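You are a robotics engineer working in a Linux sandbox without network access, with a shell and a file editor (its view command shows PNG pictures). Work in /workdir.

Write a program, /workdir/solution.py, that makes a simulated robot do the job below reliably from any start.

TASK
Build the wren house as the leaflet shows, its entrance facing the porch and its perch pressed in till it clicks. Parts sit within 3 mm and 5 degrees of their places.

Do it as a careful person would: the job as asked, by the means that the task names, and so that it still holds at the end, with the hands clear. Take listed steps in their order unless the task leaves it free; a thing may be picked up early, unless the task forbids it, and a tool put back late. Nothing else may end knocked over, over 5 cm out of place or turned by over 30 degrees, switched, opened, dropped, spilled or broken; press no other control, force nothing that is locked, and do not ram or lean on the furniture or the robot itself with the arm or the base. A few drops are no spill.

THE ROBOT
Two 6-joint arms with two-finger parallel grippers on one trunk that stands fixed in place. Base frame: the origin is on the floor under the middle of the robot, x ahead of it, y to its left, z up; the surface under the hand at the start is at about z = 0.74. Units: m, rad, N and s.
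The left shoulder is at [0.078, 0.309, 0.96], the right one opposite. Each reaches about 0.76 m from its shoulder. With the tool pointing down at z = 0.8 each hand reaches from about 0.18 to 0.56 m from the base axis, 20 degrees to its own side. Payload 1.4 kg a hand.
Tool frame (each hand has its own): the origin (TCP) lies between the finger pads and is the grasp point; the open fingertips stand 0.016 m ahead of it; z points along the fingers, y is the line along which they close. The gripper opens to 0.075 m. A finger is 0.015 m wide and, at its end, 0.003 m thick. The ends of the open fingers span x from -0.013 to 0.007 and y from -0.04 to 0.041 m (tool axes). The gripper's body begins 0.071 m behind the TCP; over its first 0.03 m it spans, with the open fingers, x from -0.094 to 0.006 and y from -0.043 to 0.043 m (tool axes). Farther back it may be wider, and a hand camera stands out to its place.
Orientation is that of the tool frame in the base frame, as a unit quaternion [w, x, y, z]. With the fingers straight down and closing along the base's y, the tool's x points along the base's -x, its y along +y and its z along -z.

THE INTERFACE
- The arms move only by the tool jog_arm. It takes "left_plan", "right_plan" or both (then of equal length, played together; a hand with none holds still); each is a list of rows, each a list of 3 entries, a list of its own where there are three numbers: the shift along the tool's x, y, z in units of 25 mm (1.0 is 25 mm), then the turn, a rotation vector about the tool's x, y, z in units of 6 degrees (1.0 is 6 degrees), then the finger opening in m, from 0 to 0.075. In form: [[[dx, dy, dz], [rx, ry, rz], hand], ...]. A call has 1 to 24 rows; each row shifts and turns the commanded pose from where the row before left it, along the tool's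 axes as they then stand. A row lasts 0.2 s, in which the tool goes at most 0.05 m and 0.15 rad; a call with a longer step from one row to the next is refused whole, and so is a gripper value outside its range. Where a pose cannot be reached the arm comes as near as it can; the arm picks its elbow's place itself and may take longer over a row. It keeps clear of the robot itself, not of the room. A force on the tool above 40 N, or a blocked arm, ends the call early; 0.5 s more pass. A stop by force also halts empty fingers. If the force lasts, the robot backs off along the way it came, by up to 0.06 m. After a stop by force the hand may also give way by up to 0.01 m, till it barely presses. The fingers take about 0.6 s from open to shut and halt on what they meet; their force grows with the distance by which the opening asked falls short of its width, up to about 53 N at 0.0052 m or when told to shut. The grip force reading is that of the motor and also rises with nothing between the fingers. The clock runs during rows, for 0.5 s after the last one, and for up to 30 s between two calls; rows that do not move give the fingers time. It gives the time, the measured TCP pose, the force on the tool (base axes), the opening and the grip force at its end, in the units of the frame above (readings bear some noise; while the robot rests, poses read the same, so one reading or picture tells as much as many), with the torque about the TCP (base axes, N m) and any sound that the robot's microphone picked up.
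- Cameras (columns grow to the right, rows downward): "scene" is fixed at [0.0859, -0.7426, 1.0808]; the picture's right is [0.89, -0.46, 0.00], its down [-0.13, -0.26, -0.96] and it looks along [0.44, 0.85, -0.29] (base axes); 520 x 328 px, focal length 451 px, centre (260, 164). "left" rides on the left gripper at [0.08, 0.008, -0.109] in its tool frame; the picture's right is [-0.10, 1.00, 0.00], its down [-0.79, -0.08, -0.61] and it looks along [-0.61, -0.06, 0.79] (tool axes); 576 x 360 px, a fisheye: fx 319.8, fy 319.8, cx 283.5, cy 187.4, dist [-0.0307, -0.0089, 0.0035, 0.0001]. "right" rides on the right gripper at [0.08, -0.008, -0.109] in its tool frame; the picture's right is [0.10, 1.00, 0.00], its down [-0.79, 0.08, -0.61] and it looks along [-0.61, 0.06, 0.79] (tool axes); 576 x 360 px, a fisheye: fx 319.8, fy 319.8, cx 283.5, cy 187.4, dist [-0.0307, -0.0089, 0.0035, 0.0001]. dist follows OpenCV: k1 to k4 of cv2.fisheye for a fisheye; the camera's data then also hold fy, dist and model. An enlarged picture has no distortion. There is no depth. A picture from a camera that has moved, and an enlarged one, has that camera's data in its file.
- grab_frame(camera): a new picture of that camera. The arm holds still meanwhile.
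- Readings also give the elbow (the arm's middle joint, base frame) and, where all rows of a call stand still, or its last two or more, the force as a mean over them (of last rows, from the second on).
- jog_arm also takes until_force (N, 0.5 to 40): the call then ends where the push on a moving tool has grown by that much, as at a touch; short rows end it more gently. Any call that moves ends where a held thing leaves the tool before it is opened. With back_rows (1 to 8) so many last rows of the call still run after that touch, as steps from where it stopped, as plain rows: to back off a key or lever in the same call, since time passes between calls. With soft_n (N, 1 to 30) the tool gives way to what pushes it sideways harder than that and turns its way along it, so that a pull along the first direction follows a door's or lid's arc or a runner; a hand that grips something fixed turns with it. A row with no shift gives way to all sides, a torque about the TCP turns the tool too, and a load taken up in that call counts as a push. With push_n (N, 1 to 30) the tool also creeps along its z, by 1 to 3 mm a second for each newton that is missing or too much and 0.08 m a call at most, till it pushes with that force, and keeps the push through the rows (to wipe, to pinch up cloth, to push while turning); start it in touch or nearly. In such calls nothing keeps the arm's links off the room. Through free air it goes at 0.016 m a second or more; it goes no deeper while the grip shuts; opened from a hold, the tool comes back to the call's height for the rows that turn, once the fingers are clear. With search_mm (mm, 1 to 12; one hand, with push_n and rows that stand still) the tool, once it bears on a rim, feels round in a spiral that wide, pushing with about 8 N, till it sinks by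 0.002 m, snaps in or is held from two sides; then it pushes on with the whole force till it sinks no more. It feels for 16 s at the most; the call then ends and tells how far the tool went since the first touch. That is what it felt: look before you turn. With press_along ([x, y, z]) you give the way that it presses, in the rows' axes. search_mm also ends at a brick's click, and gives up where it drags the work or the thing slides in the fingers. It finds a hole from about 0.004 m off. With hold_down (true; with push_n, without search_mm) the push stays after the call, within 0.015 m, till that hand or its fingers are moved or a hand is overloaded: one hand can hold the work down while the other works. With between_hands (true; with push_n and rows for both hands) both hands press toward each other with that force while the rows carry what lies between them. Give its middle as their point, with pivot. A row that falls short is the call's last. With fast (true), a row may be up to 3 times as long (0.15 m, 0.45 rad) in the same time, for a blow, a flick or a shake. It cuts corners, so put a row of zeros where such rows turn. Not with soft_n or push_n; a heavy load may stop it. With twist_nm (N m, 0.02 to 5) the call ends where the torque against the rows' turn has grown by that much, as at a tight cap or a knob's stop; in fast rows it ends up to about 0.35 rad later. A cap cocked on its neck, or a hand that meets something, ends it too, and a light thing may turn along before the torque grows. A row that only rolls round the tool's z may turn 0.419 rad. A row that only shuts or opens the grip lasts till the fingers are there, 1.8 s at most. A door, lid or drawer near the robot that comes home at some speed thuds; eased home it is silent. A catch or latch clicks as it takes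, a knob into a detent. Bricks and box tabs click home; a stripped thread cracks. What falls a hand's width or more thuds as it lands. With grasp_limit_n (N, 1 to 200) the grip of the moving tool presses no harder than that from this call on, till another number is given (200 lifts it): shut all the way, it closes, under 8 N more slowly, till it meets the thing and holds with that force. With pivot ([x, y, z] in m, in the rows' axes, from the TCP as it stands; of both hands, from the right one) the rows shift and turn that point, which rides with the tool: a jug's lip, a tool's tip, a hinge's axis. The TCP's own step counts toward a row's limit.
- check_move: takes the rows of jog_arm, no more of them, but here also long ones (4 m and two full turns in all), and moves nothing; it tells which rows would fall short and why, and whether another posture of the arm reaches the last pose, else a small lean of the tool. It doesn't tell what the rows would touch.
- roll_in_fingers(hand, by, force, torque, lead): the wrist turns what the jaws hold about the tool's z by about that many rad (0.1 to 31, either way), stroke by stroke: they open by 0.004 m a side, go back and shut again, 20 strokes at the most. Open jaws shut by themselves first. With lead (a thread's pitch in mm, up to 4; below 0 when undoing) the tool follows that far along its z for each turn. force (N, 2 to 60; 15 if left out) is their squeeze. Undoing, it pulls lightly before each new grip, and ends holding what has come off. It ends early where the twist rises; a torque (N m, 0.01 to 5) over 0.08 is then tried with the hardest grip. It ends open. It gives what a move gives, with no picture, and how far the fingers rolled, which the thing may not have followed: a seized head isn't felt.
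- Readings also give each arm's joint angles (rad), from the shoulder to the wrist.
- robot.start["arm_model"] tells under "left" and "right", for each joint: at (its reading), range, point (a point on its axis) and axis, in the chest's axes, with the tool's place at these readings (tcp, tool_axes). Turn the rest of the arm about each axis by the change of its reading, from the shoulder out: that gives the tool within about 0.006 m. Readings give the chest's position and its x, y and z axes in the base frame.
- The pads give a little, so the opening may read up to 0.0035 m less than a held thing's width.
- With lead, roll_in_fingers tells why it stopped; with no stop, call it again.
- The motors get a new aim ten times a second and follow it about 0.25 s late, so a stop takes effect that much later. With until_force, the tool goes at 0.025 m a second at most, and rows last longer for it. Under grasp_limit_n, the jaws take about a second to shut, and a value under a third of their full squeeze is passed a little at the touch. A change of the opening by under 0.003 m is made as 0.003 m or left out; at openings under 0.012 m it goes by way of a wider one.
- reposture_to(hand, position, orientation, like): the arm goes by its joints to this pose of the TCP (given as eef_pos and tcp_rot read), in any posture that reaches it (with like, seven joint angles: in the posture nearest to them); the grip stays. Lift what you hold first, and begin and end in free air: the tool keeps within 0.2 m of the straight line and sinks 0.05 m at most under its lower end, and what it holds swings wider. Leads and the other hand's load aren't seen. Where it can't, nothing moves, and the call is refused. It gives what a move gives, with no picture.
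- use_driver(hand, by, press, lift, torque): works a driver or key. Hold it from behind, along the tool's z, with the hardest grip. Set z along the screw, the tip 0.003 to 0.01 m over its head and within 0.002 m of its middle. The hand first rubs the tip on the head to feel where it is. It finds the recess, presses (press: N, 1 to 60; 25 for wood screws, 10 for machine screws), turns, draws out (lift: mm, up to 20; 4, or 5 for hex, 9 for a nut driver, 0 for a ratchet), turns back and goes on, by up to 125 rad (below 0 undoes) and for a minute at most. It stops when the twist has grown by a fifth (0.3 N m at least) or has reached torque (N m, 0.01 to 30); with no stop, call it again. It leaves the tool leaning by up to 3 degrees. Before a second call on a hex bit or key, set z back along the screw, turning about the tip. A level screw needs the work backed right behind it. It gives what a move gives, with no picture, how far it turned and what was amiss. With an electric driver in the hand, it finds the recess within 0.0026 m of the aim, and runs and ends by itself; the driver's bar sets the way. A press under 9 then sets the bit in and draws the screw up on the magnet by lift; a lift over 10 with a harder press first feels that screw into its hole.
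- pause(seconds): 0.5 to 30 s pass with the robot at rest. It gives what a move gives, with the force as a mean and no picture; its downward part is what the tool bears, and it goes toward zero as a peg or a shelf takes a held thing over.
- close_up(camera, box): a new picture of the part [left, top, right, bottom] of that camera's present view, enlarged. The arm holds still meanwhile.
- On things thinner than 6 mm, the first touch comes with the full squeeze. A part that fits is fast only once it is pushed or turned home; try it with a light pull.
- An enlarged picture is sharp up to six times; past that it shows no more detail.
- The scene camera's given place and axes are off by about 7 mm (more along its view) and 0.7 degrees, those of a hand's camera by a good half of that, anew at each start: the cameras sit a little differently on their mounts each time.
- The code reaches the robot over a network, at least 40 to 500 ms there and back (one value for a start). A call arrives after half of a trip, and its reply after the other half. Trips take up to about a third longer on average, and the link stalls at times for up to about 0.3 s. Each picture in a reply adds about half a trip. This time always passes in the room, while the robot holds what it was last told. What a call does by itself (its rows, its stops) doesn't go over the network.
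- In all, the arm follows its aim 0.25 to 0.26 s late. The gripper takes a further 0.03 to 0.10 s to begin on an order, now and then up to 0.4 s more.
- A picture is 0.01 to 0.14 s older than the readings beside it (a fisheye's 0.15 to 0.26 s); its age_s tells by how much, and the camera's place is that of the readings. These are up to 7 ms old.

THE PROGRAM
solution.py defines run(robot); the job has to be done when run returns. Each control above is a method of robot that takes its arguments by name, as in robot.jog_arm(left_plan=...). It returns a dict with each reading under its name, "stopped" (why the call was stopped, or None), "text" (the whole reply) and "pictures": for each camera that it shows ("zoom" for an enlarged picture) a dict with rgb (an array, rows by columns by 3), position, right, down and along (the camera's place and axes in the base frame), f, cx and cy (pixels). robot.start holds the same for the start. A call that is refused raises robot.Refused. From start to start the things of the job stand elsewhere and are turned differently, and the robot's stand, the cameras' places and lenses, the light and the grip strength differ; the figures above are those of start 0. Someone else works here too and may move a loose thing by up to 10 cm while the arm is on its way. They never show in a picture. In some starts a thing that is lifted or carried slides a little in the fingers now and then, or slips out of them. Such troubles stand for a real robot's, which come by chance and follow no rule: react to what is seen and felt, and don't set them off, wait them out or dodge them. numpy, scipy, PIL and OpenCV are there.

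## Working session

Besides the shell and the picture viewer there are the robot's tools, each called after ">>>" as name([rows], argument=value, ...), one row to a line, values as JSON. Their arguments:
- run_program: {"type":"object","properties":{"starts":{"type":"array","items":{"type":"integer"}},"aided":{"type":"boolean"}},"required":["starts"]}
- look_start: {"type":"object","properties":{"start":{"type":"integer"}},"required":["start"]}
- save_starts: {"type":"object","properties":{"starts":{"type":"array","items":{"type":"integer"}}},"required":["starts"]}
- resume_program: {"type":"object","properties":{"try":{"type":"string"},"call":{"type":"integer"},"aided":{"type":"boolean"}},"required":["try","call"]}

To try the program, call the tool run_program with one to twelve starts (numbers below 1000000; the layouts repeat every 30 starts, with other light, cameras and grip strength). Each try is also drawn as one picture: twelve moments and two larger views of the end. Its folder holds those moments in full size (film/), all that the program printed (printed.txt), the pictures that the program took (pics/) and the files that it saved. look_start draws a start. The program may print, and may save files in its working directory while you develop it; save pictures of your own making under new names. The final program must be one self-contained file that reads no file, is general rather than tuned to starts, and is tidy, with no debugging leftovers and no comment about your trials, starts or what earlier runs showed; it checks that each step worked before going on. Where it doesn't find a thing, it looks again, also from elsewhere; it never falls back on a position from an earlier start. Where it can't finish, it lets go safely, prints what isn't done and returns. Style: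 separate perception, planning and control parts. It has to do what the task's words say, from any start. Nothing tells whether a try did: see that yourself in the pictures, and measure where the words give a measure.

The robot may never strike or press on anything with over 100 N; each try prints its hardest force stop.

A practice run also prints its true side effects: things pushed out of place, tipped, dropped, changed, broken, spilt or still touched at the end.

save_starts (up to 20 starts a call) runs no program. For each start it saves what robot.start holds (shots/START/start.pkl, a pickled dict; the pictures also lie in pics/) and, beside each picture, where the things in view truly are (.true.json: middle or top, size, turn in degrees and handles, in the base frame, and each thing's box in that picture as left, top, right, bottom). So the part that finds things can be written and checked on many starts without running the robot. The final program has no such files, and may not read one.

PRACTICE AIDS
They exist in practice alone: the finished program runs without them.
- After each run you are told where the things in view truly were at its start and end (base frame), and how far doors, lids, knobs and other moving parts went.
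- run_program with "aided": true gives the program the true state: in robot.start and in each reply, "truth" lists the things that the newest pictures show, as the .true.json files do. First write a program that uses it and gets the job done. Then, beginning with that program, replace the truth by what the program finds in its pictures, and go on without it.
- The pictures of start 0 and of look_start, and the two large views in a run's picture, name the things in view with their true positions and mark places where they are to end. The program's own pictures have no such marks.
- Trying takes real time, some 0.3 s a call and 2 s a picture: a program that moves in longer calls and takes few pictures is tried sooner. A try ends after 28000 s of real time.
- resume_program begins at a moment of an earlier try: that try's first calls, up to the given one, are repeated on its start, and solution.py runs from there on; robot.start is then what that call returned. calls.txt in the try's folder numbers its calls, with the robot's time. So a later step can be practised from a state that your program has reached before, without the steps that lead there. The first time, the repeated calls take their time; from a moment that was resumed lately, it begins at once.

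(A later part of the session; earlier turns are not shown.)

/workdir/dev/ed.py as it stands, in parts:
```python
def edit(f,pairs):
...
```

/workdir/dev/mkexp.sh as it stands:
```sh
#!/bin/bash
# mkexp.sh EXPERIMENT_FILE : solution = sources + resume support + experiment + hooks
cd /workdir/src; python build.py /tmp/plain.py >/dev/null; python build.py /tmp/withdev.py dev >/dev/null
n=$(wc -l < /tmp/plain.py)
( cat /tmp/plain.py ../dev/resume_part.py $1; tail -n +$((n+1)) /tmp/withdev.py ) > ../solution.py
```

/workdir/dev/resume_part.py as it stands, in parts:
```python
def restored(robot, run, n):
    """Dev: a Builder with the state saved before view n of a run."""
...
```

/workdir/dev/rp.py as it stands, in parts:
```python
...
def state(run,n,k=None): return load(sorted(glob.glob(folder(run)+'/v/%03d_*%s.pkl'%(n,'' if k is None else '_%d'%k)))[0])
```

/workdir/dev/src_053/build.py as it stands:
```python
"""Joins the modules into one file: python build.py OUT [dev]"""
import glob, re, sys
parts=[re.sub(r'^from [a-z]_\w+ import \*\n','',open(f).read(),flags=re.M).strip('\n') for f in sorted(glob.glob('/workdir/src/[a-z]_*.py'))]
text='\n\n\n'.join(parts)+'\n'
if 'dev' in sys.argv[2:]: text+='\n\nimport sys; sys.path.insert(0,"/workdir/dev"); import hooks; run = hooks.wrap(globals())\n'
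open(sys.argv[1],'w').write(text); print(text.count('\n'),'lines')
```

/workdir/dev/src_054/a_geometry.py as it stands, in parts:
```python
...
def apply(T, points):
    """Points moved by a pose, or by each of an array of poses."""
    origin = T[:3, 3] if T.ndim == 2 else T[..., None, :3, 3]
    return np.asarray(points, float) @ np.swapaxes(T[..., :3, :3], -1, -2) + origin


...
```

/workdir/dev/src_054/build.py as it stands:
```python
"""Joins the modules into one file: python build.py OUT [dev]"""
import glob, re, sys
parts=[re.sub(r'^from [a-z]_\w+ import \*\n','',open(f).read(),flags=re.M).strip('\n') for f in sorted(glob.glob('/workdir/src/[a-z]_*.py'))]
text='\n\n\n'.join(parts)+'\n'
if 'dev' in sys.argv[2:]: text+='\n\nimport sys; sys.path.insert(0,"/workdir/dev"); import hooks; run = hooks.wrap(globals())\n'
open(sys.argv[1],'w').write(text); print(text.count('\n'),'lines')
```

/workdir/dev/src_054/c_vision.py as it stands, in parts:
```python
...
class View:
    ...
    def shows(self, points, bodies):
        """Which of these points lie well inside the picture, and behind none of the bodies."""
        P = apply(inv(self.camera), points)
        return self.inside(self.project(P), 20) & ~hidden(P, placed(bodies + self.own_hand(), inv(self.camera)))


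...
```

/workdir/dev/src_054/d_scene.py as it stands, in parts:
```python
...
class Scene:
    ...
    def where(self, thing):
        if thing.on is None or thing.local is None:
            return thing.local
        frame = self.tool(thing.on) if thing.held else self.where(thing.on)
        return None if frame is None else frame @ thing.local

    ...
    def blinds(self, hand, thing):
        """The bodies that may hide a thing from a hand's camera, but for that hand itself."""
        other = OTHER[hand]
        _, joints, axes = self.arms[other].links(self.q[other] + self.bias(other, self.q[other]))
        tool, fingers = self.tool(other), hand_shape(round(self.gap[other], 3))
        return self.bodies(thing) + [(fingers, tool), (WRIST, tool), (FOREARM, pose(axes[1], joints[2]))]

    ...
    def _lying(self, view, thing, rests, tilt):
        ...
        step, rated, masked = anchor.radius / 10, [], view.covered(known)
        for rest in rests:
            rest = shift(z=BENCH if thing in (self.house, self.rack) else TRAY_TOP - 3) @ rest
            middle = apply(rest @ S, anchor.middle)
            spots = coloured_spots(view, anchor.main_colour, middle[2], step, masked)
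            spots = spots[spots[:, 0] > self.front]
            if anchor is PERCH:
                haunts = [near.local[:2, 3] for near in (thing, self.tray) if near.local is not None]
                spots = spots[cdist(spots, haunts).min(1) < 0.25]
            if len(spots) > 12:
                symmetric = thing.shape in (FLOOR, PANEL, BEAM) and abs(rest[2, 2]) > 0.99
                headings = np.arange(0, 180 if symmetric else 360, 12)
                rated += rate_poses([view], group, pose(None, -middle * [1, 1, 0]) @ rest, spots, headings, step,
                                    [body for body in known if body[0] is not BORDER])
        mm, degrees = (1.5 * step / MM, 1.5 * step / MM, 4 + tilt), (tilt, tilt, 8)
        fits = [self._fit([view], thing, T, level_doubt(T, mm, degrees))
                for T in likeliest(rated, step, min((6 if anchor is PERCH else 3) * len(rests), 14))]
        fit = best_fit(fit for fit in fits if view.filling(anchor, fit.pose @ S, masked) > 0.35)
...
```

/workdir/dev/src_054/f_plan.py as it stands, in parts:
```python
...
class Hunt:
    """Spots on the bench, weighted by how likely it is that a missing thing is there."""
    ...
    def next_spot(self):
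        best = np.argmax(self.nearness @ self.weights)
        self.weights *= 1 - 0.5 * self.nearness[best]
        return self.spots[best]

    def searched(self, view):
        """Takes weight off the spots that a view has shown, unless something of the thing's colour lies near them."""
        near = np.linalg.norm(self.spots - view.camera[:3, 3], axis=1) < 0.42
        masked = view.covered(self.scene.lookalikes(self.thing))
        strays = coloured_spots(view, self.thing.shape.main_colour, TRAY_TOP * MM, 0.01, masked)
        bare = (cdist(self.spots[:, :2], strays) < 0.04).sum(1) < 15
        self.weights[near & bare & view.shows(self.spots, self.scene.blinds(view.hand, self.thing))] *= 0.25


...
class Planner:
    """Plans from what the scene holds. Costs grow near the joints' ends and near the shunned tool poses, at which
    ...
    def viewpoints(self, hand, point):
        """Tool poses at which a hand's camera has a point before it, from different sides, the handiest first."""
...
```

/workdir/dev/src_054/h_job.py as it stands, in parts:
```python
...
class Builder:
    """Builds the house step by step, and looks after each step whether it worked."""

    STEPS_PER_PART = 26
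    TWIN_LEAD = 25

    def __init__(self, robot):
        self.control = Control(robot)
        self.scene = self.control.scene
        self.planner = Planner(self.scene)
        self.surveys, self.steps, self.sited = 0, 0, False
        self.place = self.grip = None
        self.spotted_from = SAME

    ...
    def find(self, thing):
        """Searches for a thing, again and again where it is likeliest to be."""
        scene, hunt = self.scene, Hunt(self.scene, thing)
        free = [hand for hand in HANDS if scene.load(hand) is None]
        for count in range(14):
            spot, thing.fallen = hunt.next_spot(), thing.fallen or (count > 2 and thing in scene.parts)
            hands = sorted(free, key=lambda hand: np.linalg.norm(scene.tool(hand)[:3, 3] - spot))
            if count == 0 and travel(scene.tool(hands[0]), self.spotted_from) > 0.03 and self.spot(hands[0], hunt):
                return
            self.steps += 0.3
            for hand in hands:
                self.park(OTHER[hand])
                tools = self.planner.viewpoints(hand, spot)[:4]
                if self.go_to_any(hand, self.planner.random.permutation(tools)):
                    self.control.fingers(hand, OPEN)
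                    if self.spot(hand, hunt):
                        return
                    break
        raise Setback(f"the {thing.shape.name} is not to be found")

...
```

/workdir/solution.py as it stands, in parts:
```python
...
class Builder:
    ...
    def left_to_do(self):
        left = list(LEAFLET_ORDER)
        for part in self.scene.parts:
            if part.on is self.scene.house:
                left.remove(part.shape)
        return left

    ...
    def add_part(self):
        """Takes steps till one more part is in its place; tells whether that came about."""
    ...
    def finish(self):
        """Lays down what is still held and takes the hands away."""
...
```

```bash
cd /workdir; cat src/g_control.py
```

```text
from f_plan import *

# ======================================================================================================================
# Control: the arms, the fingers and the cameras
# ======================================================================================================================

OPEN, SHUT = 0.075, 0.0
FINGER_BOX = [118, 60, 458, 330]
FINGERTIPS = np.array([(0, -15, 16), (0, 15, 16)]) * MM


def read_pose(reply, hand):
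    w, x, y, z = reply[hand + "_tcp_rot"]
    return pose(Rotation.from_quat([x, y, z, w]).as_matrix(), reply[hand + "_eef_pos"])


class Drive:
    """The lost motion in an arm's joints: friction holds a motor back from its command, and play a link from its
    motor, whose angle is read."""

    FRICTION = np.radians([0.05, 0.17, 0.08, 0.23, 0.3, 0.22])
    PLAY = np.radians([0.15, 0.04, 0.01, 0.01, 0.04, 0.03])

    def __init__(self, reading):
        self.reading, self.drag, self.slack = reading, np.zeros(6), np.zeros(6)

    @property
    def angles(self):
        return self.reading - self.slack

    def steps(self, path):
        """The steps of the command that take the links along a path of angles."""
        steps, lost = np.diff(np.vstack([self.angles, path]), axis=0), self.drag + self.slack
        for step in steps:
            more = (np.sign(step) * (self.FRICTION + self.PLAY) - lost) * np.minimum(np.abs(step) / np.radians(0.04), 1)
            lost += more
            step += more
        return steps

    def note(self, reading, steps=()):
        """Takes in a reading and the steps that the command has made since the last one."""
        motions = np.zeros((len(steps) + 1, 6))
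        for motion, step in zip(motions, steps):
            drag = np.clip(self.drag + step, -self.FRICTION, self.FRICTION)
            motion[:], self.drag = step - (drag - self.drag), drag
        surplus, shares = reading - self.reading - motions.sum(0), np.abs(motions) + 1e-9
        for motion in motions + surplus * shares / shares.sum(0):
            self.slack = np.clip(self.slack + motion, -self.PLAY, self.PLAY)
        self.reading, self.drag = reading, np.clip(self.drag - surplus / 2, -self.FRICTION, self.FRICTION)


class Control:
    """Talks to the robot and passes its readings on to the scene. The poses that it is given are true ones."""

    def __init__(self, robot):
        self.robot, start = robot, robot.start
        self.mounts = {hand: inv(read_pose(start, hand)) @ camera_of(start["pictures"][hand]) for hand in HANDS}
        lenses = {hand: View(start["pictures"][hand], (0, 0), hand, None, OPEN) for hand in HANDS}
        self.scene = Scene({hand: Kinematics(start, hand) for hand in HANDS}, self.mounts, lenses)
        self.first_pictures = {hand: [start["pictures"][hand]] for hand in HANDS}
        self.casts, self.clicked = {}, False
        self.openings = {hand: float(np.clip(start[hand + "_finger_gap"], SHUT, OPEN)) for hand in HANDS}
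        self.drives = {hand: Drive(self.scene.arms[hand].inverse(read_pose(start, hand))[0]) for hand in HANDS}
        self._note(start, {})

    def _note(self, reply, steps):
        self.reply = reply
        self._listen(reply)
        for hand, drive in self.drives.items():
            drive.note(self.scene.arms[hand].inverse(read_pose(reply, hand))[0], steps.get(hand, ()))
            if reply.get("stopped"):
                drive.drag[:] = 0
            self.scene.arm_moved(hand, drive.angles)
            self.scene.gap[hand] = max(reply[hand + "_finger_gap"], 0.0)

    def _listen(self, reply):
        self.clicked = self.clicked or bool(re.search("heard:.*(snap|click)", reply.get("text", "")))

    def jog(self, commands, **options):
        """One call, which takes each named hand's command from the first of its joint angles through the others."""
        plans = {}
        for hand, angles in commands.items():
            tools = self.scene.arms[hand].forward(angles)
            twists = np.array([twist_of(step) for step in inv(tools[:-1]) @ tools[1:]]).round(7)
            plans[hand + "_plan"] = [[(x[:3] / 0.025).tolist(), (x[3:] / np.radians(6)).tolist(), self.openings[hand]]
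                                     for x in twists]
        try:
            reply = self.robot.jog_arm(**plans, **options)
        except self.robot.Refused as refusal:
            raise Setback(f"a move was refused: {refusal}")
        steps = {hand: np.diff(angles, axis=0) for hand, angles in commands.items()}
        self._note(reply, {} if reply["stopped"] else steps)
        self._check_loads()
        return not reply["stopped"]

    def _play(self, hand, path, **options):
        """Takes an arm along a path of joint angles, one set for each row; tells whether it ran through."""
        drive = self.drives[hand]
        steps = drive.steps(path)
        return all(self.jog({hand: np.cumsum(np.vstack([drive.reading, steps[first:first + 24]]), axis=0)}, **options)
                   for first in range(0, len(steps), 24))

    def _check_loads(self):
        for hand in HANDS:
            load = self.scene.load(hand)
            if load is not None and self.openings[hand] == SHUT and self.scene.gap[hand] < 0.003:
                self.scene.drop(load)
                raise Setback(f"the {load.shape.name} slipped out of the fingers")

    def follow(self, hand, way):
        """Goes along a route, easing into and out of each of its legs."""
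        arm, path = self.scene.arms[hand], []
        longest = np.array([0.03 if self.scene.load(hand) else 0.04, 0.13])
        for a, b in zip(way, way[1:]):
            tools = arm.forward(np.linspace(a, b, 13))
            steps = np.array([twist_of(step) for step in inv(tools[:-1]) @ tools[1:]]).reshape(-1, 2, 3)
            rows = 12 * (np.linalg.norm(steps, axis=2) / longest).max()
            count = np.arange(1, int(np.ceil(rows)) + 3)
            shares = np.minimum(np.minimum(count, count[::-1]), 3)
            path += list(a + np.cumsum(shares)[:, None] / shares.sum() * (b - a))
        if not self._play(hand, path + path[-1:]):
            raise Setback(f"the {hand} arm was stopped on its way: {self.reply['stopped']}")

    def line(self, hand, tools, step):
        """Joint readings on straight lines through these poses of a tool, at most step apart."""
        now = self.scene.tool(hand)
        poses = []
        for T in tools:
            poses += list(between(now, T, int(max(travel(now, T) / step, apart(now, T)[1] / 6)) + 1))
            now = T
        if self.scene.margin(hand, np.array(poses)).min() < 0.3:
            raise Setback("a straight move is out of reach")
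        return self.scene.angles(hand, np.array(poses))

    def move(self, hand, *tools, step=0.012, **options):
        """Goes straight to one pose after another; tells whether nothing stopped it."""
        path = list(self.line(hand, tools, step))
        return self._play(hand, path + path[-1:], **options)

    def settle(self, hand, tool, miss, tolerance):
        """Goes straight to a pose and corrects till miss() is within the tolerance, or nearly so after some tries,
        or till the hand bears on something."""
        for count in range(10):
            if not self.move(hand, tool) or "out of reach" in self.reply["text"]:
                raise Setback(f"the {hand} hand does not get to where it should")
            bearing = count > 0 and np.linalg.norm(self.reply[hand + "_force"]) > 6
            if bearing or miss() < tolerance * (1 + count ** 2 / 30):
                break

    def fingers(self, hand, opening):
        opening = float(min(opening, OPEN))
        if opening != self.openings[hand]:
            self.openings[hand] = opening
            self._play(hand, [self.scene.q[hand]])

    def box_round(self, hand, points):
        """The part of a hand's picture that shows these points, or None if that is most of it."""
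        lens = self.scene.lenses[hand]
        pixels = lens.project(apply(inv(self.scene.tool(hand) @ self.scene.mounts[hand]), points))
        half = np.maximum((pixels.max(0) - pixels.min(0)).max() / 2 + 30, 90)
        if 2 * half > lens.size[1] - 20:
            return None
        middle = np.clip((pixels.max(0) + pixels.min(0)) / 2, half, lens.size - half)
        return [int(v) for v in np.r_[middle - half, middle + half]]

    def look(self, hand, box=None):
        """A view from a hand's camera, whole or of that box."""
        reply = self.robot.grab_frame(camera=hand) if box is None else self.robot.close_up(camera=hand, box=box)
        self._listen(reply)
        picture = reply["pictures"][hand if box is None else "zoom"]
        if len(self.first_pictures[hand]) < 4:
            self.first_pictures[hand].append(picture)
            self.casts[hand] = colour_cast(self.first_pictures[hand])
        self.drives[hand].note(self.scene.arms[hand].inverse(camera_of(picture) @ inv(self.mounts[hand]))[0])
        self.scene.arm_moved(hand, self.drives[hand].angles)
        return View(picture, self.casts[hand], hand, self.scene.q[hand], self.scene.gap[hand])


class Squeeze:
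    """Hands that push by the softness of their joints, each at a point of its tool's frame and in a direction."""

    def __init__(self, control, pushes):
        self.control, self.scene, self.pushes = control, control.scene, pushes
        self.starts = {hand: self.scene.tool(hand) for hand in pushes}
        self.commands = {hand: self.scene.q[hand] for hand in pushes}

    def _jog(self, commands):
        self.commands.update({hand: angles[-1] for hand, angles in commands.items()})
        if not self.control.jog(commands):
            self.commands = {hand: self.scene.q[hand] for hand in self.pushes}
            if not self.control.clicked:
                raise Setback(f"a push was stopped: {self.control.reply['stopped']}")

    def ground(self, hand):
        """How far a hand has gone in its direction."""
        point, direction = self.pushes[hand]
        return (apply(self.scene.tool(hand), point) - apply(self.starts[hand], point)) @ direction

    def to(self, newtons):
        """Goes smoothly over to this force. A soft hand strays sideways as it gains ground, so each is led back to the
        line that it began on."""
        commands = {}
        for hand, (point, direction) in self.pushes.items():
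            rest = self.scene.angles(hand, pose(None, self.ground(hand) * direction) @ self.starts[hand])
            command = rest + self.scene.arms[hand].give(rest, point, newtons * direction)
            commands[hand] = self.commands[hand] + np.outer([0, 0.25, 0.5, 0.75, 1, 1], command - self.commands[hand])
        self._jog(commands)

    def stir(self, hand, offsets):
        """Keeps up the force while one hand is led through these offsets, which begin and end with none."""
        angles = self.scene.angles(hand, np.array([pose(None, offset) @ self.scene.tool(hand) for offset in offsets]))
        angles += self.commands[hand] - angles[0]
        for first in range(0, len(angles) - 1, 24):
            self._jog({hand: angles[first:first + 25]})
```

```bash
cd /workdir/dev; python - <<'E'
from ed import edit
edit('d_scene.py',[("""                spots = spots[cdist(spots, haunts).min(1) < 0.25]
""","""                spots = spots[cdist(spots, haunts + [view.camera[:2, 3]] * thing.fallen).min(1) < 0.25]
""")])
edit('h_job.py',[("""        for count in range(14):
            spot, thing.fallen""","""        for count in range(self.LOOKS_PER_SEARCH):
            spot, thing.fallen"""),("""    STEPS_PER_PART = 26
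""","""    STEPS_PER_PART = 26
    LOOKS_PER_SEARCH = 45
""")])
E
cat > /tmp/t.py <<'E'
from rp import *
np.set_printoptions(precision=0,suppress=True,linewidth=200)
sc,views,th,D=state('054_start440',99,11); pl=Planner(sc)
for scale in (0.08,):
    hunt=Hunt(sc,th); lens=sc.lenses['right']; rng=np.random.default_rng(0); first=np.full(len(hunt.spots),99)
    for k in range(45):
        spot=hunt.next_spot(); hand='right' if spot[1]<0.05 else 'left'
        tools=pl.viewpoints(hand,spot)[:4]
        if not len(tools): print(k,spot*1e3,'none'); continue
        tool=tools[rng.integers(len(tools))]; lens=sc.lenses[hand]; lens.tool,lens.camera=tool,tool@sc.mounts[hand]
        near=np.linalg.norm(hunt.spots-lens.camera[:3,3],axis=1)<0.42
        sh=near&lens.shows(hunt.spots,sc.blinds(hand,th)); hunt.weights[sh]*=0.25; first[sh]=np.minimum(first[sh],k)
        print(k,spot*1e3,sh.sum(),'%.0f'%(1e3*np.linalg.norm(lens.camera[:2,3]-spot[:2])))
    xs=np.unique(hunt.spots[:,0]); print(first.reshape(len(xs),-1)[::-1,::-1])
E
PYTHONPATH=$PYTHONPATH:/workdir/dev python /tmp/t.py
```

```text
0 [ 320. -210.  757.] 124 225
1 [ 320. -180.  757.] 120 225
2 [ 290. -300.  757.] 120 134
3 [ 350. -330.  757.] 121 186
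4 [320. -30. 766.] 80 225
5 [ 230. -330.  757.] 107 186
6 [290. -30. 766.] 66 225
7 [290.   0. 766.] 52 225
8 [320. -30. 766.] 64 225
9 [260.   0. 766.] 49 102
10 [ 230. -330.  757.] 95 102
11 [320.  30. 766.] 44 281
12 [ 560. -150.  748.] 69 231
13 [320. -60. 766.] 92 181
14 [260.  30. 766.] 65 106
15 [ 530. -180.  748.] 83 231
16 [320.  60. 766.] 84 224
17 [ 590. -120.  748.] 51 231
18 [290. -30. 766.] 59 225
19 [ 560. -150.  748.] 64 186
20 [590. -60. 748.] 51 231
21 [320.   0. 766.] 44 169
22 [ 560. -180.  748.] 83 231
23 [ 230. -330.  757.] 107 186
24 [ 500. -480.  748.] 102 231
25 [260.   0. 766.] 49 102
26 [590. -30. 748.] 58 231
27 [ 620. -150.  748.] 65 231
28 [320. -60. 766.] 69 225
29 [590. -90. 748.] 42 231
30 [ 320. -510.  748.] 94 186
31 [590.  30. 748.] 51 231
32 [ 530. -180.  748.] 87 231
33 [320.  30. 766.] 44 281
34 [260.   0. 766.] 43 181
35 [650. -90. 748.] 33 231
36 [590.   0. 748.] 52 231
37 [ 230. -510.  748.] 85 231
38 [350.   0. 766.] 53 225
39 [ 620. -150.  748.] 65 231
40 [590.  90. 748.] 53 224
41 [ 530. -210.  748.] 100 231
42 [260.   0. 766.] 43 181
43 [590. -60. 748.] 53 231
44 [320. 150. 748.] 127 180
[[99 99 99 99 40 40 40 40 40 40 40 40 40 99 99 99 99 99 99 99 99 99 99 99 24 24 24 19 12 22 24 24 24 24 24 99 99]
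 [99 99 99 99 40 40 40 40 40 40 16 16 16 99 99 99 99 99 99 99 99 99 99 99 99 24 11  1  0  0  0  0 24 24 24 24 24]
 [99 99 99 99 40 40 40 40 40 16 16 16 16 99 99 99 99 99 99 99 99 99 99 99 99  1  0  0  0  0  0  0 24 24 24 24 99]
 [99 99 99 99 99 99 99 99 99 16 16 16 99 99 99 99 99 99 99 99 99 99 99 99 99  0  0  0  0  0  0  0  0 24 24 99 99]
 [99 99 99 99 99 44 44 44 99 16 16 16 99 99 99 99 99 99 99 99 99 99 99 99 99  0  0  0  0  0  0  0  0 24 24 24 24]
 [99 99 99 44 44 44 44 44 99 35 16 16 12 12 12  7  7  7  7  4  4  4  1 99 99 99  0  0  0  0  0  0  0 24 24 24 24]
 [99 44 44 44 44 44 44 44 99 29 17 16 12 12  7 12  7  6  4  2  2  1  0  0  0  0  0  0  0  0  0  0  3 24 24 24 24]
 [99 44 44 44 44 44 44 44 99 99 17 16 12 12  7  7  6  4  2  2  2  1  0  0  0  0  0  0  0  0  0  3  3  3  3 24 24]
 [99 99 44 44 44 44 44 44 44 44 20 20 16  7  7  7  6  4  2  2  1  0  0  0  0  0  0  0  0  0  0  3  3  3  3  3 24]
 [99 99 44 44 44 44 44 44 44 31 31 31 14  7  7  6 16  6  4  2  1  0  0  0  0  0  0  0  0  0  3  3  3  3  3  3 24]
 [99 99 44 44 44 44 44 44 44 31 31 44 14 16 16  7  7  6  4  4  1  0  0  0  0  0  0  0  0  3  3  3  3  2  3  3 24]
 [99 99 99 99 44 44 44 44 44 44 44  9 36 36 16 16 16 99 99  2  2  1  0  0  0  0  0  0  0  3  3  2  2  2  2  3 30]
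 [99 99 99 99 99 99 99 44 44 44 44  9 44 44 16 16 16 99 99 99 99  0  0  0  0  0  0  0  0  2  2  2  2  2  2 30 30]
 [99 99 99 99 99 99 99 99 99 14 14  9  9 44 16 16 99 99 99 99  0  0  0  0  0  0  0  0  2  2  2  2  2  2  2  2 30]
 [99 99 99 99 99 99 99 99 14 14 14 14  9  9 14 16 16 99 99 99  0  0  0  0  0  0  0  0  2  2  2  2  2  2  2  2 30]
 [99 99 99 99 99 99 99 99 14 14 14 14 14 14 14  9 14 16 99  1  1  0  0  0  0  0  0  0  2 99 10  2  2  2  2 37 37]
 [99 99 99 99 99 99 99 99 14 14 14 14 14 14  4  4  4  3  9  3  1  0  0  0  0  0  0  0  5  2  2  2  2  2  5 37 37]]
```

```bash
cd /workdir/dev; mv DROP DROP.off; cat > exp_roll.py <<'E'


def run(robot):
    b = restored(robot, '054_start440', 99)
    b.add_part(); b.finish(); print('left', [s.name for s in b.left_to_do()])
E
bash mkexp.sh /workdir/dev/exp_roll.py; tail -12 ../solution.py
```

```text
        c.first_pictures[h] = [None] * 4; c.drives[h] = Drive(sc.arms[h].inverse(read_pose(now, h))[0])
        c.openings[h] = SHUT if sc.load(h) or now[h + '_finger_gap'] < 0.002 else min(now[h + '_finger_gap'], OPEN)
    c._note(now, {}); b.surveys, b.sited = 1, True
    return b


def run(robot):
    b = restored(robot, '054_start440', 99)
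    b.add_part(); b.finish(); print('left', [s.name for s in b.left_to_do()])


import sys; sys.path.insert(0,"/workdir/dev"); import hooks; run = hooks.wrap(globals())
```

>>> resume_program(try="054_start440", call=294)

```text
start 440: the program ran to its end; ended at 902 s after 186 calls; force stops 0; side effects: none; picture: runs/055_start440/film.png
truly, at the start (base frame, m): wren house floor middle [0.311, 0.017, 0.749], turned 147.0 degrees; plain gable middle [0.449, 0.276, 0.828], turned -93.0 degrees; entrance gable middle [0.379, 0.28, 0.828], turned -93.0 degrees; wren house wall middle [0.304, 0.283, 0.803], turned -93.0 degrees; roof panel middle [0.402, -0.201, 0.759], turned -91.0 degrees; wren house wall middle [0.233, 0.285, 0.803], turned -93.0 degrees; roof panel middle [0.366, -0.342, 0.759], turned -27.0 degrees; ridge beam middle [0.247, -0.223, 0.758], turned -1.0 degrees; perch middle [0.304, -0.199, 0.755], turned -47.0 degrees; roof parts board middle [0.346, -0.259, 0.751], turned -91.0 degrees; slotted wall board middle [0.339, 0.281, 0.752], turned -93.0 degrees; wren house leaflet middle [0.634, -0.023, 0.873], turned -94.0 degrees
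truly, at the end (base frame, m): wren house floor middle [0.31, 0.017, 0.749], turned 147.0 degrees; plain gable middle [0.275, -0.037, 0.821], turned -33.0 degrees; entrance gable middle [0.329, 0.046, 0.821], turned 147.0 degrees; wren house wall middle [0.26, 0.032, 0.796], turned -123.0 degrees; roof panel middle [0.345, -0.023, 0.868], turned -33.0 degrees; wren house wall middle [0.344, -0.023, 0.796], turned -123.0 degrees; roof panel middle [0.259, 0.032, 0.868], turned 147.0 degrees; ridge beam middle [0.301, 0.004, 0.892], turned 147.0 degrees; perch middle [0.586, -0.491, 0.746], turned 129.0 degrees; slotted wall board middle [0.339, 0.281, 0.752], turned -93.0 degrees; roof parts board middle [0.346, -0.259, 0.751], turned -91.0 degrees
the perch is not to be found
left ['perch']
```

```bash
cd /workdir; grep -v "sight floor\|sight tray\|sight rack" runs/055_start440/log.txt | cut -c1-150 | head -120
```

```text
 527.8 #2 FIND perch
         v001r search perch FAIL 0.88/38  
       r p[ 250.7 -213.9  898.6] lag[-0.7 -0.5  0.1 -0.3 -0.3  0.1] F[1.  0.6 0.8] gap 26.0   
       r p[ 250.3 -214.   898.5] lag[ 0.4 -0.1 -0.   0.2  0.1 -0. ] F[-0.1 -0.6 -0.1] gap 74.8   
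       r p[ 212.8 -332.8  897.4] lag[-0.3 -0.5  0.6 -0.5  0.1  0.1] F[-1.6  0.7 -0.2] gap 74.8   
       r p[ 331.3 -271.6  896.8] lag[ 1.   0.9  1.  -0.1  0.  -0.1] F[-1.1 -0.6 -0.4] gap 74.8   
       r p[ 398.6 -129.9  878.6] lag[-1.  -2.2  0.7  0.1 -0.2 -0.4] F[-0.6  0.4  0.2] gap 74.8   
       r p[395.7 -98.2 879.8] lag[-0.4  0.2 -0.5 -0.  -0.1  0.2] F[-0.7 -1.4 -0.5] gap 74.8   
       r p[ 300.9 -207.   897. ] lag[ 0.8 -0.5  0.1  0.  -0.3 -0.4] F[ 1.   0.9 -0.2] gap 74.8   
       r p[238.8 -99.4 964. ] lag[-0.3  0.6 -0.7 -0.3  0.1 -0.6] F[ 0.5  0.2 -0.4] gap 74.8   
       r p[ 311.7 -156.2  879.6] lag[ 1.9  1.  -1.2  0.   0.5  0.4] F[0.  0.4 0.5] gap 74.8   
       r p[ 287.3 -259.4  894.9] lag[-1.9 -0.2  3.4  0.1  0.3 -0.3] F[ 0.1  0.8 -0.4] gap 74.8   
       r p[ 383.1 -154.   918.6] lag[ 0.1 -1.5  2.3  0.2 -0.1  0.4] F[-1.3 -0.3 -0.3] gap 74.8   
       r p[ 428.  -179.2  852.7] lag[-0.3 -0.3 -0.2 -0.5  0.1  0. ] F[ 0.  -0.7  1.7] gap 74.8   
       r p[ 355.  -147.   916.8] lag[ 0.7 -1.6  3.8  0.  -0.2  0. ] F[ 2.1  1.  -0.5] gap 74.8   
       r p[ 348.7 -155.1  920.9] lag[ 0.9  2.4 -0.5 -0.4  0.4 -0.1] F[-1.5  0.  -0.6] gap 74.8   
       r p[ 435.1 -104.4  851.1] lag[ 2.1  0.6  0.5 -0.2  0.2  0.3] F[ 1.4  1.6 -0.3] gap 74.8   
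       r p[ 338.  -164.4  898.7] lag[-1.1  0.8 -1.1 -0.3 -0.3 -0. ] F[1.3 0.7 0.8] gap 74.8   
       r p[ 245.4 -293.5  898.8] lag[ 1.5 -0.9 -0.8 -0.2  0.3 -0.1] F[1.2 0.2 0.6] gap 74.8   
       r p[ 320.4 -116.6  919.3] lag[ 2.1  2.5  0.6 -0.3  0.3  0.2] F[-1.4 -1.3 -0.3] gap 74.8   
       r p[ 437.2 -132.3  851.7] lag[ 0.2  1.1  1.9 -0.3  0.4 -0.1] F[-1.9 -0.8  0.1] gap 74.8   
       r p[466.6 -43.6 851.6] lag[ 0.1  0.6  1.2 -0.1 -0.   0.3] F[-2.1 -0.9  0. ] gap 74.8   
       r p[ 317.7 -295.8  898.8] lag[ 0.8 -0.3 -0.9 -0.2 -0.2  0.4] F[-0.2  1.2 -0.8] gap 74.8   
       r p[409.2 -93.6 918.6] lag[ 0.8  2.3  2.3 -0.6  0.5  0.1] F[-1.1 -1.   0.3] gap 74.8   
       r p[ 350.5 -154.3  920. ] lag[ 0.4  1.2  0.5 -0.4 -0.2  0. ] F[1.5 0.5 0.1] gap 74.8   
       r p[ 422.8 -197.2  873.1] lag[-0.6 -1.   2.3 -0.3 -0.1  0. ] F[-1.6 -0.4  0.4] gap 74.8   
         v024r search perch ok 0.99/90 [  24.9  120.    30.3  -78.6  -11.9 -146.5] s-1
         v025r sight perch FAIL 0.59/68  
       r p[ 538.5 -292.   849.9] lag[-0.1 -0.7  2.4  0.1  0.1 -0.1] F[-1.3 -0.3  0.4] gap 74.8   
       r p[ 244.  -408.8 1004.2] lag[ 1.   1.2  0.8 -0.4 -0.2 -0. ] F[ 1.  -0.5  0. ] gap 74.8   
       l p[327.5 207.1 884.3] lag[ 1.7 -2.2  0.3  0.2 -0.1  0.3] F[ 2.2 -1.  -0.1] gap 74.8   
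       l p[327.3 207.  884.2] lag[ 0.  -0.2  0.1  0.  -0.   0. ] F[1.5 0.2 0.1] gap 74.8   
       l p[488.3  18.8 863.5] lag[-3.2 -1.5 -3.6 -0.  -0.2  0.3] F[-0.9  0.7  0.6] gap 74.8   
       l p[421.    0.2 902.5] lag[ 0.6  1.5 -0.  -0.1  0.1 -0. ] F[-0.2  0.2 -0.4] gap 74.8   
       l p[490.2 -39.5 859.7] lag[-0.3  0.3 -0.4  0.1  0.1 -0. ] F[-3.2  3.2 -0.6] gap 74.8   
       l p[467.4  18.8 868.2] lag[-0.8 -0.1 -0.4  0.2  0.3 -0.2] F[1.  0.6 0. ] gap 74.8   
       l p[ 439.3 -133.7  895.7] lag[1.3 0.4 4.  0.  0.3 0.2] F[ 2.1 -2.4 -0.6] gap 74.8   
       l p[273.5  97.2 968.4] lag[ 0.5  1.2 -0.7 -0.3 -0.1  0.2] F[ 1.7 -1.5  0.8] gap 74.8   
       l p[ 456.4 -112.   872. ] lag[-0.7  0.3  0.2  0.2 -0.1 -0. ] F[-2.1  2.2  0. ] gap 74.8   
       l p[486.7 -24.8 869.7] lag[ 3.   0.6  0.8 -0.2  0.3  0.1] F[ 2.2 -3.  -0.1] gap 74.8   
       l p[281.9  98.8 903.9] lag[-1.1 -3.4 -1.1 -0.1 -0.5 -0.4] F[-0.1 -1.1  0.2] gap 74.8   
       l p[ 247.1  409.4 1003.8] lag[-2.  -0.8  1.3  0.3  0.4 -0.2] F[ 0.1 -0.1 -0.5] gap 74.8   
       r p[ 247.9 -434.2  889.6] lag[-0.2  1.2 -0.9  0.2 -0.1  0.1] F[ 0.8 -0.3  0.6] gap 74.8   
       r p[ 393.1 -160.9  879.5] lag[ 0.1  2.9 -0.8  0.2 -0.  -0. ] F[-1.8  0.   0. ] gap 74.8   
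       r p[551.8 -32.7 853. ] lag[-1.8  1.8  0.5 -0.   0.2 -0. ] F[-1.  -1.6  0.4] gap 74.8   
       r p[540.3 -57.1 856.3] lag[ 3.6 -0.5  3.8 -0.1  0.2  0. ] F[2.5 1.9 0.4] gap 74.8   
       r p[490.5 -95.5 876.4] lag[-0.3 -1.1 -0.9 -0.  -0.  -0. ] F[ 1.  -0.4 -0.1] gap 74.8   
       r p[ 245.9 -409.5 1005.1] lag[-1.3  0.4 -0.2 -0.3 -0.3  0.1] F[ 0.8 -0.2  1.6] gap 74.8   
       l p[280.8 301.3 900.7] lag[ 1.  -0.4  0.4  0.2 -0.1  0. ] F[-1.   1.  -0.1] gap 74.8   
       l p[483.1   1.5 867.9] lag[-1.3  1.1  0.4 -0.1 -0.2  0.1] F[-1.8  2.3 -0.7] gap 74.8   
       l p[435.5  62.2 902.2] lag[-0.6  1.   0.9 -0.4 -0.1 -0.2] F[ 2.4 -2.5  0.5] gap 74.8   
       l p[499.8  71.1 860. ] lag[-0.9  1.1 -0.4 -0.1 -0.3 -0.1] F[ 0.6  0.4 -0.2] gap 74.8   
       l p[489.5  37.1 942.8] lag[ 0.5  1.7  0.8 -0.  -0.3 -0.2] F[ 1.5 -1.1  0.6] gap 74.8   
       l p[352.9 150.9 928.3] lag[ 0.6  0.4 -1.3  0.   0.2  0.2] F[ 1.   0.  -0.1] gap 74.8   
!! the perch is not to be found
 709.5 #99 WITHDRAW left
 709.5 #99 WITHDRAW right
 709.5 #99 FIND perch
       l p[ 245.5  410.9 1001.9] lag[-0.6  0.6  3.   0.4 -0.2  0. ] F[1.4 0.1 1. ] gap 74.8   
       r p[ 301.5 -312.8  889.8] lag[-1.5  2.3 -1.2 -0.4 -0.2  0.1] F[1.2 0.6 0.2] gap 74.8   
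       r p[ 333.9 -272.6  897.4] lag[ 1.   0.6  0.4 -0.  -0.3 -0. ] F[-1.9  0.  -1. ] gap 74.8   
       r p[ 390.9 -255.1  887.1] lag[ 0.9  0.3  1.2 -0.1  0.3 -0.1] F[ 1.2 -0.2 -0.3] gap 74.8   
       r p[ 276.2 -140.   903.3] lag[ 0.5  0.6 -1.3 -0.3  0.2  0.1] F[2.1 0.8 0.2] gap 74.8   
       r p[ 269.2 -195.6  885.1] lag[ 0.9  0.6 -0.9  0.  -0.1  0.1] F[2.1 0.3 0.4] gap 74.8   
       r p[ 397.3 -130.2  879. ] lag[ 0.3 -0.9  0.6  0.3 -0.1 -0.1] F[ 1.1 -0.2  0.3] gap 74.8   
       r p[372.4 -98.4 897.9] lag[-0.7 -0.5 -0.4 -0.1 -0.1 -0.4] F[-1.2 -1.5 -1. ] gap 74.8   
       r p[ 323.5 -177.1  922.8] lag[-0.  -0.2 -1.8 -0.  -0.1  0.4] F[-0.1 -0.5  0.4] gap 74.8   
       r p[ 227.3 -238.   898.1] lag[-0.1  0.1  0.  -0.   0.1 -0.1] F[-0.3 -0.9  0. ] gap 74.8   
         v057r search perch FAIL 0.64/65  
       r p[ 397.8 -131.7  878.7] lag[ 1.2 -1.7  0.1  0.1 -0.2  0.3] F[-1.8 -1.  -0.3] gap 74.8   
       r p[ 358.7 -109.8  949.7] lag[-0.1  0.7  1.  -0.1 -0.3 -0.5] F[ 1.3 -0.4 -1.3] gap 74.8   
       r p[ 453.7 -160.7  876.2] lag[-0.5 -2.1 -0.6  0.3 -0.   0.2] F[-1.   0.   1.4] gap 74.8   
       r p[420.7  -8.  897.8] lag[ 0.5 -0.3 -1.2  0.  -0.1 -0. ] F[-0.1 -1.8  0.2] gap 74.8   
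       r p[ 426.9 -128.9  878.1] lag[ 1.2 -0.8  0.5 -0.5  0.2  0.3] F[2.2 1.7 0.6] gap 74.8   
         v062r search perch ok 0.68/105 [  12.6  241.1   23.8 -120.3   74.7  -85.1] s-1
         v063r sight perch FAIL 0.50/57  
       r p[ 455.7 -153.3  866.5] lag[-0.5 -0.1 -0.2 -0.1 -0.1 -0. ] F[1.8 0.5 0.2] gap 74.8   
       r p[230.3  35.3 919.8] lag[-1.4 -0.7  0.5 -0.1  0.1 -0. ] F[-0.8 -1.4  0.2] gap 74.8   
       r p[ 434.5 -133.4  853.2] lag[ 2.7  0.6 -0.9  0.4  0.2  0.4] F[-0.3  0.1  1.2] gap 74.8   
       r p[ 411.8 -125.3  919.7] lag[ 0.8 -0.5  0.6 -0.2  0.2 -0.2] F[0.2 1.8 0.2] gap 74.8   
       r p[ 269.4 -229.1  884.3] lag[-1.3 -1.   0.2  0.1 -0.1 -0. ] F[1.4 0.4 0. ] gap 74.8   
       r p[ 466.8 -105.2  860.7] lag[-0.1  2.   0.8 -0.1  0.1  0.3] F[-2.2 -1.9  0.1] gap 74.8   
       r p[ 364.9 -130.5  878.9] lag[ 0.4  0.7  0.  -0.2  0.3 -0.3] F[ 0.6  0.9 -0.6] gap 74.8   
       r p[ 437.4 -225.   851.6] lag[ 0.9 -1.9  1.1 -0.5  0.2  0.1] F[0.4 0.3 0.4] gap 74.8   
         v071r search perch ok 0.68/65 [ 51.2 145.3  -9.    0.2   0.1  51.2] s-1
         v072r sight perch FAIL 0.43/53  
       r p[244.7 -82.1 923.9] lag[ 2.1  0.8  2.  -0.2 -0.   0.1] F[0.7 0.1 0.7] gap 74.8   
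       r p[484.3 -62.2 865.2] lag[ 1.7  1.2  0.5 -0.1  0.4 -0.1] F[-0.9 -0.5 -0.6] gap 74.8   
       r p[ 400.2 -113.1  920.1] lag[ 0.3 -1.2  1.   0.3 -0.1  0.1] F[ 1.8  0.6 -0.5] gap 74.8   
       r p[463.8 -73.9 851.8] lag[ 3.1  1.4 -0.6 -0.4  0.6  0.1] F[-1.3 -0.5  1.3] gap 74.8   
       r p[ 435.  -122.1  875.1] lag[-0.4  1.6  0.3 -0.  -0.1 -0. ] F[ 1.3  1.2 -0.3] gap 74.8   
       r p[ 396.  -132.   879.1] lag[ 1.5 -0.1 -0.6 -0.3 -0.3  0.5] F[2.  0.3 0.5] gap 74.8   
       r p[493.6 -53.  877.9] lag[-1.8  0.7 -2.1  0.1 -0.  -0.2] F[1.9 0.2 0.1] gap 74.8   
       r p[ 485.8 -120.7  851.3] lag[ 2.7  0.  -0.5 -0.1  0.4 -0.3] F[ 1.6  0.1 -0.6] gap 74.8   
       r p[ 267.3 -226.4  881.8] lag[ 2.6 -0.6  1.9  0.3  0.4  0.2] F[ 1.1  0.4 -0.1] gap 74.8   
       r p[353.  -86.5 920.4] lag[ 0.5  0.7  0.5  0.1 -0.1  0.1] F[-1.5 -0.6  0.2] gap 74.8   
       r p[484.3 -32.8 865.2] lag[ 1.8  1.4  0.5 -0.5  0.1 -0.5] F[-2.  -1.2  0.5] gap 74.8   
       r p[ 352.1 -151.8  922.7] lag[-3.   0.1 -0.1  0.4  0.1  0. ] F[ 2.   0.8 -0.8] gap 74.8   
       r p[365.1 -69.5 906.8] lag[ 0.3  1.6  0.4 -0.1 -0.5 -0.2] F[-1.8 -1.2 -1.3] gap 74.8   
       r p[ 400.5 -179.6  855.7] lag[-2.2 -1.9 -1.9  0.1  0.3 -0.3] F[ 1.1  0.4 -1.3] gap 74.8   
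         v086r search perch FAIL 0.83/50  
       r p[522.1 -54.7 852.8] lag[ 0.5  1.1 -0.1  0.3 -0.3  0.1] F[-2.7 -0.9 -0.4] gap 74.8   
       r p[ 497.8 -194.2  851.9] lag[-0.7 -1.9  0.8 -0.5  0.5  0.3] F[ 2.  -0.2 -0.3] gap 74.8   
       r p[ 426.  -129.1  879.1] lag[ 0.7 -0.3 -0.6  0.4 -0.2 -0.2] F[ 1.4 -0.3  0.3] gap 74.8   
         v089r search perch ok 0.72/108 [ 12.5 242.4  29.9  31.2 -81.5 -33.1] s-1
         v090r sight perch FAIL 0.54/62  
       r p[ 480.8 -141.2  891.5] lag[ 1.3  0.4  0.5 -0.7  0.   0.2] F[-1.  -0.1  0.1] gap 74.8   
       r p[ 458.8 -424.2  854.6] lag[-0.5  0.7 -2.2  0.3 -0.   0. ] F[ 1.6 -0.3 -0.2] gap 74.8   
         v092r search perch ok 0.89/118 [  -2.2 -403.6   -8.9   -0.9    0.1   -5.6] s-1
         v093r sight perch ok 0.99/133 [-0.1 -0.1 -0.4  0.   0.1  0.1] s6
 892.3 #187 FINISH 
 892.3 #187 WITHDRAW left
 892.3 #187 WITHDRAW right
       r p[ 244.3 -409.8 1004.3] lag[ 0.1 -0.3  0.4  0.2 -0.5  0.1] F[ 1.4 -0.3  0.4] gap 74.8   
!! left ['perch']
errors {'left': array([ 0.6,  0.7, -0.5,  0.3, -0.1, -3. ,  0. ,  0. ,  0.1,  0.9,  1.7,  0. ]), 'right': array([-0.5,  0.6, -0.7,  1.4, -0.5,  1.3,  
```

```bash
cd /workdir/dev; grep -n -A12 "def shows" ../src/c_vision.py; python - <<'E'
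from ed import edit
edit('f_plan.py',[('''        """Takes weight off the spots that a view has shown, unless something of the thing's colour lies near them."""
        near = np.linalg.norm(self.spots - view.camera[:3, 3], axis=1) < 0.42
''','''        """Takes weight off the spots before a camera: less if they are hidden or near something of the thing's colour."""
        near = (np.linalg.norm(self.spots - view.camera[:3, 3], axis=1) < 0.42) & view.shows(self.spots, [])
'''),('''        self.weights[near & bare & view.shows(self.spots, self.scene.blinds(view.hand, self.thing))] *= 0.25
''','''        plain = bare & view.shows(self.spots, self.scene.blinds(view.hand, self.thing))
        self.weights[near] *= np.where(plain, 0.25, 0.65)[near]
''')])
E
cat > /tmp/t.py <<'E'
from rp import *
np.set_printoptions(precision=0,suppress=True,linewidth=200)
sc,views,th,D=state('054_start440',99,11); pl=Planner(sc)
for f in (1,0.65,0.5):
    hunt=Hunt(sc,th); rng=np.random.default_rng(0); first=np.full(len(hunt.spots),99)
    clutter=np.vstack([apply(sc.where(t),t.shape.skin)[:,:2] for t in (sc.house,sc.leaflet,sc.rack)]); bare=cdist(hunt.spots[:,:2],clutter).min(1)>0.05
    out=[]
    for k in range(45):
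        spot=hunt.next_spot(); hand='right' if spot[1]<0.05 else 'left'
        tools=pl.viewpoints(hand,spot)[:4]
        if not len(tools): continue
        tool=tools[rng.integers(len(tools))]; lens=sc.lenses[hand]; lens.tool,lens.camera=tool,tool@sc.mounts[hand]
        near=(np.linalg.norm(hunt.spots-lens.camera[:3,3],axis=1)<0.42)&lens.shows(hunt.spots,[])
        sh=near&lens.shows(hunt.spots,sc.blinds(hand,th)); hunt.weights[near]*=np.where(sh&bare,0.25,f)[near]; sh&=np.linalg.norm(hunt.spots-lens.camera[:3,3],axis=1)<0.33; first[sh]=np.minimum(first[sh],k)
        out.append('%d:%.0f,%.0f'%(k,*(spot[:2]*100)))
    print(f,*out)
    xs=np.unique(hunt.spots[:,0]); print(first.reshape(len(xs),-1)[::-2,::-2])
E
PYTHONPATH=$PYTHONPATH:/workdir/dev python /tmp/t.py
```

```text
117:    def shows(self, points, bodies):
118-        """Which of these points lie well inside the picture, and behind none of the bodies."""
119-        P = apply(inv(self.camera), points)
120-        return self.inside(self.project(P), 20) & ~hidden(P, placed(bodies + self.own_hand(), inv(self.camera)))
121-
122-
123-def sample(image, pixels):
124-    return cv2.remap(image, pixels.astype(np.float32), None, cv2.INTER_LINEAR, borderMode=cv2.BORDER_REPLICATE)
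125-
126-
127-def hidden(P, bodies, slack=0.0008):
128-    """Which of the points P lie behind one of the bodies, all in the camera's frame."""
129-    reach = np.linalg.norm(P, axis=1)
1 0:32,-21 1:32,-12 2:32,-12 3:29,-30 4:29,-9 5:32,-9 6:35,-9 7:29,-9 8:26,-6 9:35,-9 10:35,-33 11:26,-6 12:35,-3 13:23,-33 14:29,-9 15:35,-9 16:23,-6 17:53,-21 18:32,0 19:38,-3 20:53,-15 21:26,0 22:32,-12 23:53,-24 24:23,-6 25:38,0 26:53,-12 27:35,-9 28:29,0 29:50,-21 30:20,-24 31:53,-9 32:23,-3 33:38,3 34:29,-12 35:53,-18 36:29,6 37:38,-6 38:53,-6 39:53,-24 40:23,3 41:23,-6 42:41,0 43:23,-33 44:59,-18
[[99 99 99 99 99 99 99 99 99 99 99 99 99 99 99 99 99 99 99]
 [99 99 99 99 99 99 99 99 99 99 99 99 99 44 17 99 99 99 99]
 [99 99 99 99 99 99 99 99 99 99 99 99 99  1  1  0  0 99 99]
 [99 99 99 99 99 99 99 99 26 18 18  9  1  0  0  0 99 99 99]
 [99 99 99 99 99 99 99 99 26 18  8  1  1  0  0  0 34 99 99]
 [99 99 99 99 36 36 36 36 18  8  3  1  0  0  0  6 10 99 99]
 [99 99 99 99 36 36 36 36 36 99 99  1  0  0  0  3 10 99 99]
 [99 99 99 99 99 99 99 36 36 99  4  1  0  0  3  3 99 99 99]
 [99 99 99 99 99 99 99 99 40 11  4  1  0  0 13  3 13 99 99]]
0.65 0:32,-21 1:32,-18 2:29,-30 3:32,-12 4:35,-33 5:20,-30 6:32,-9 7:35,-6 8:23,-36 9:44,9 10:59,-6 11:29,-9 12:32,12 13:53,-48 14:23,-33 15:59,-3 16:29,-54 17:26,18 18:26,-9 19:26,-42 20:62,-9 21:26,21 22:32,-9 23:20,-21 24:59,3 25:62,-51 26:29,15 27:23,-33 28:65,-24 29:53,0 30:65,24 31:23,-3 32:26,30 33:29,-12 34:59,45 35:23,-36 36:23,21 37:62,0 38:26,-54 39:68,-27 40:44,51 41:65,18 42:32,21 43:23,-6 44:26,33
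[[30 30 30 30 30 30 41 99 99 99 99 99 99 39 39 39 99 99 25]
 [34 34 34 30 30 30 30 99 99 99 99 99 39 13 13 13 13 25 25]
 [34 34 34 34 34 30 99 99 99 99 99 99 39  6  1  0  0 13 25]
 [99 40 34 12  9  9  9  9 10 10 15  7  6  0  0  0 13 13 13]
 [40 40 40  9  9  9  9  9  9  9  7  6  1  0  0  0 16 13 13]
 [40 40  9  9  9  9  9  9  9  7  2  2  0  0  0  4  4 16 16]
 [44 32 32 21 17 12 12 12  9 99 99  2  0  0  0  2  4  4 16]
 [32 32 21 21 21 17 12 12 12 99  3  3  0  0  2  2 19 16 16]
 [99 36 21 21 21 17 17 12 12 99  3  4  0  0  5  2  8 16 16]]
0.5 0:32,-21 1:32,-18 2:29,-30 3:35,-33 4:20,-30 5:32,-9 6:23,-33 7:32,9 8:56,-3 9:32,-12 10:50,-48 11:20,9 12:32,-51 13:23,-36 14:65,-18 15:20,-21 16:26,21 17:59,-6 18:65,-45 19:23,24 20:23,-51 21:23,-33 22:62,27 23:41,6 24:20,-6 25:65,-15 26:23,36 27:20,6 28:20,-21 29:65,-48 30:62,-6 31:23,51 32:53,21 33:26,-39 34:20,6 35:65,6 36:20,33 37:59,-15 38:68,51 39:53,-48 40:38,18 41:23,-36 42:56,-6 43:20,27 44:41,-54
[[38 38 38 38 38 22 22 99 99 99 99 99 29 29 29 29 18 18 18]
 [38 38 38 22 22 22 99 99 99 99 99 99 29 29 14 18 18 18 18]
 [99 99 22 22 22 22 99 99 99 99 99 99 99  5  1  0  0 18 29]
 [99 22 22 22 32 23 23 11  8  8  8 24  5  0  0  0 10 10 10]
 [99 22 19 19  7  7  7 11  8  8  6  5  1  0  0  0 10 10 10]
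 [26 22 16  7  7  7  7  7  7  8  2  2  0  0  0  3  3 12 12]
 [26 16 16 16 16  7  7  7  7 99 99  2  0  0  0  2  3  3 12]
 [31 26 26 16 16 16 16  7  7 99  5  3  0  0  2  2 13 12 12]
 [31 31 26 26 19 16 11 11 11 27  9  3  0  0  4  2 13 12 12]]
```

```bash
cd /workdir/dev; awk 'length>120{print FILENAME": "FNR}' ../src/*.py; python - <<'E'
from ed import edit
edit('f_plan.py',[('''        """Takes weight off the spots before a camera: less if they are hidden or near something of the thing's colour."""
''','''        """Takes weight off the spots in a view: less if they are hidden or near something of the thing's colour."""
''')])
E
awk 'length>120{print FILENAME": "FNR}' ../src/*.py; bash mkexp.sh /workdir/dev/exp_roll.py
```

```text
../src/build.py: 3
../src/build.py: 5
../src/f_plan.py: 144
../src/build.py: 3
../src/build.py: 5
```

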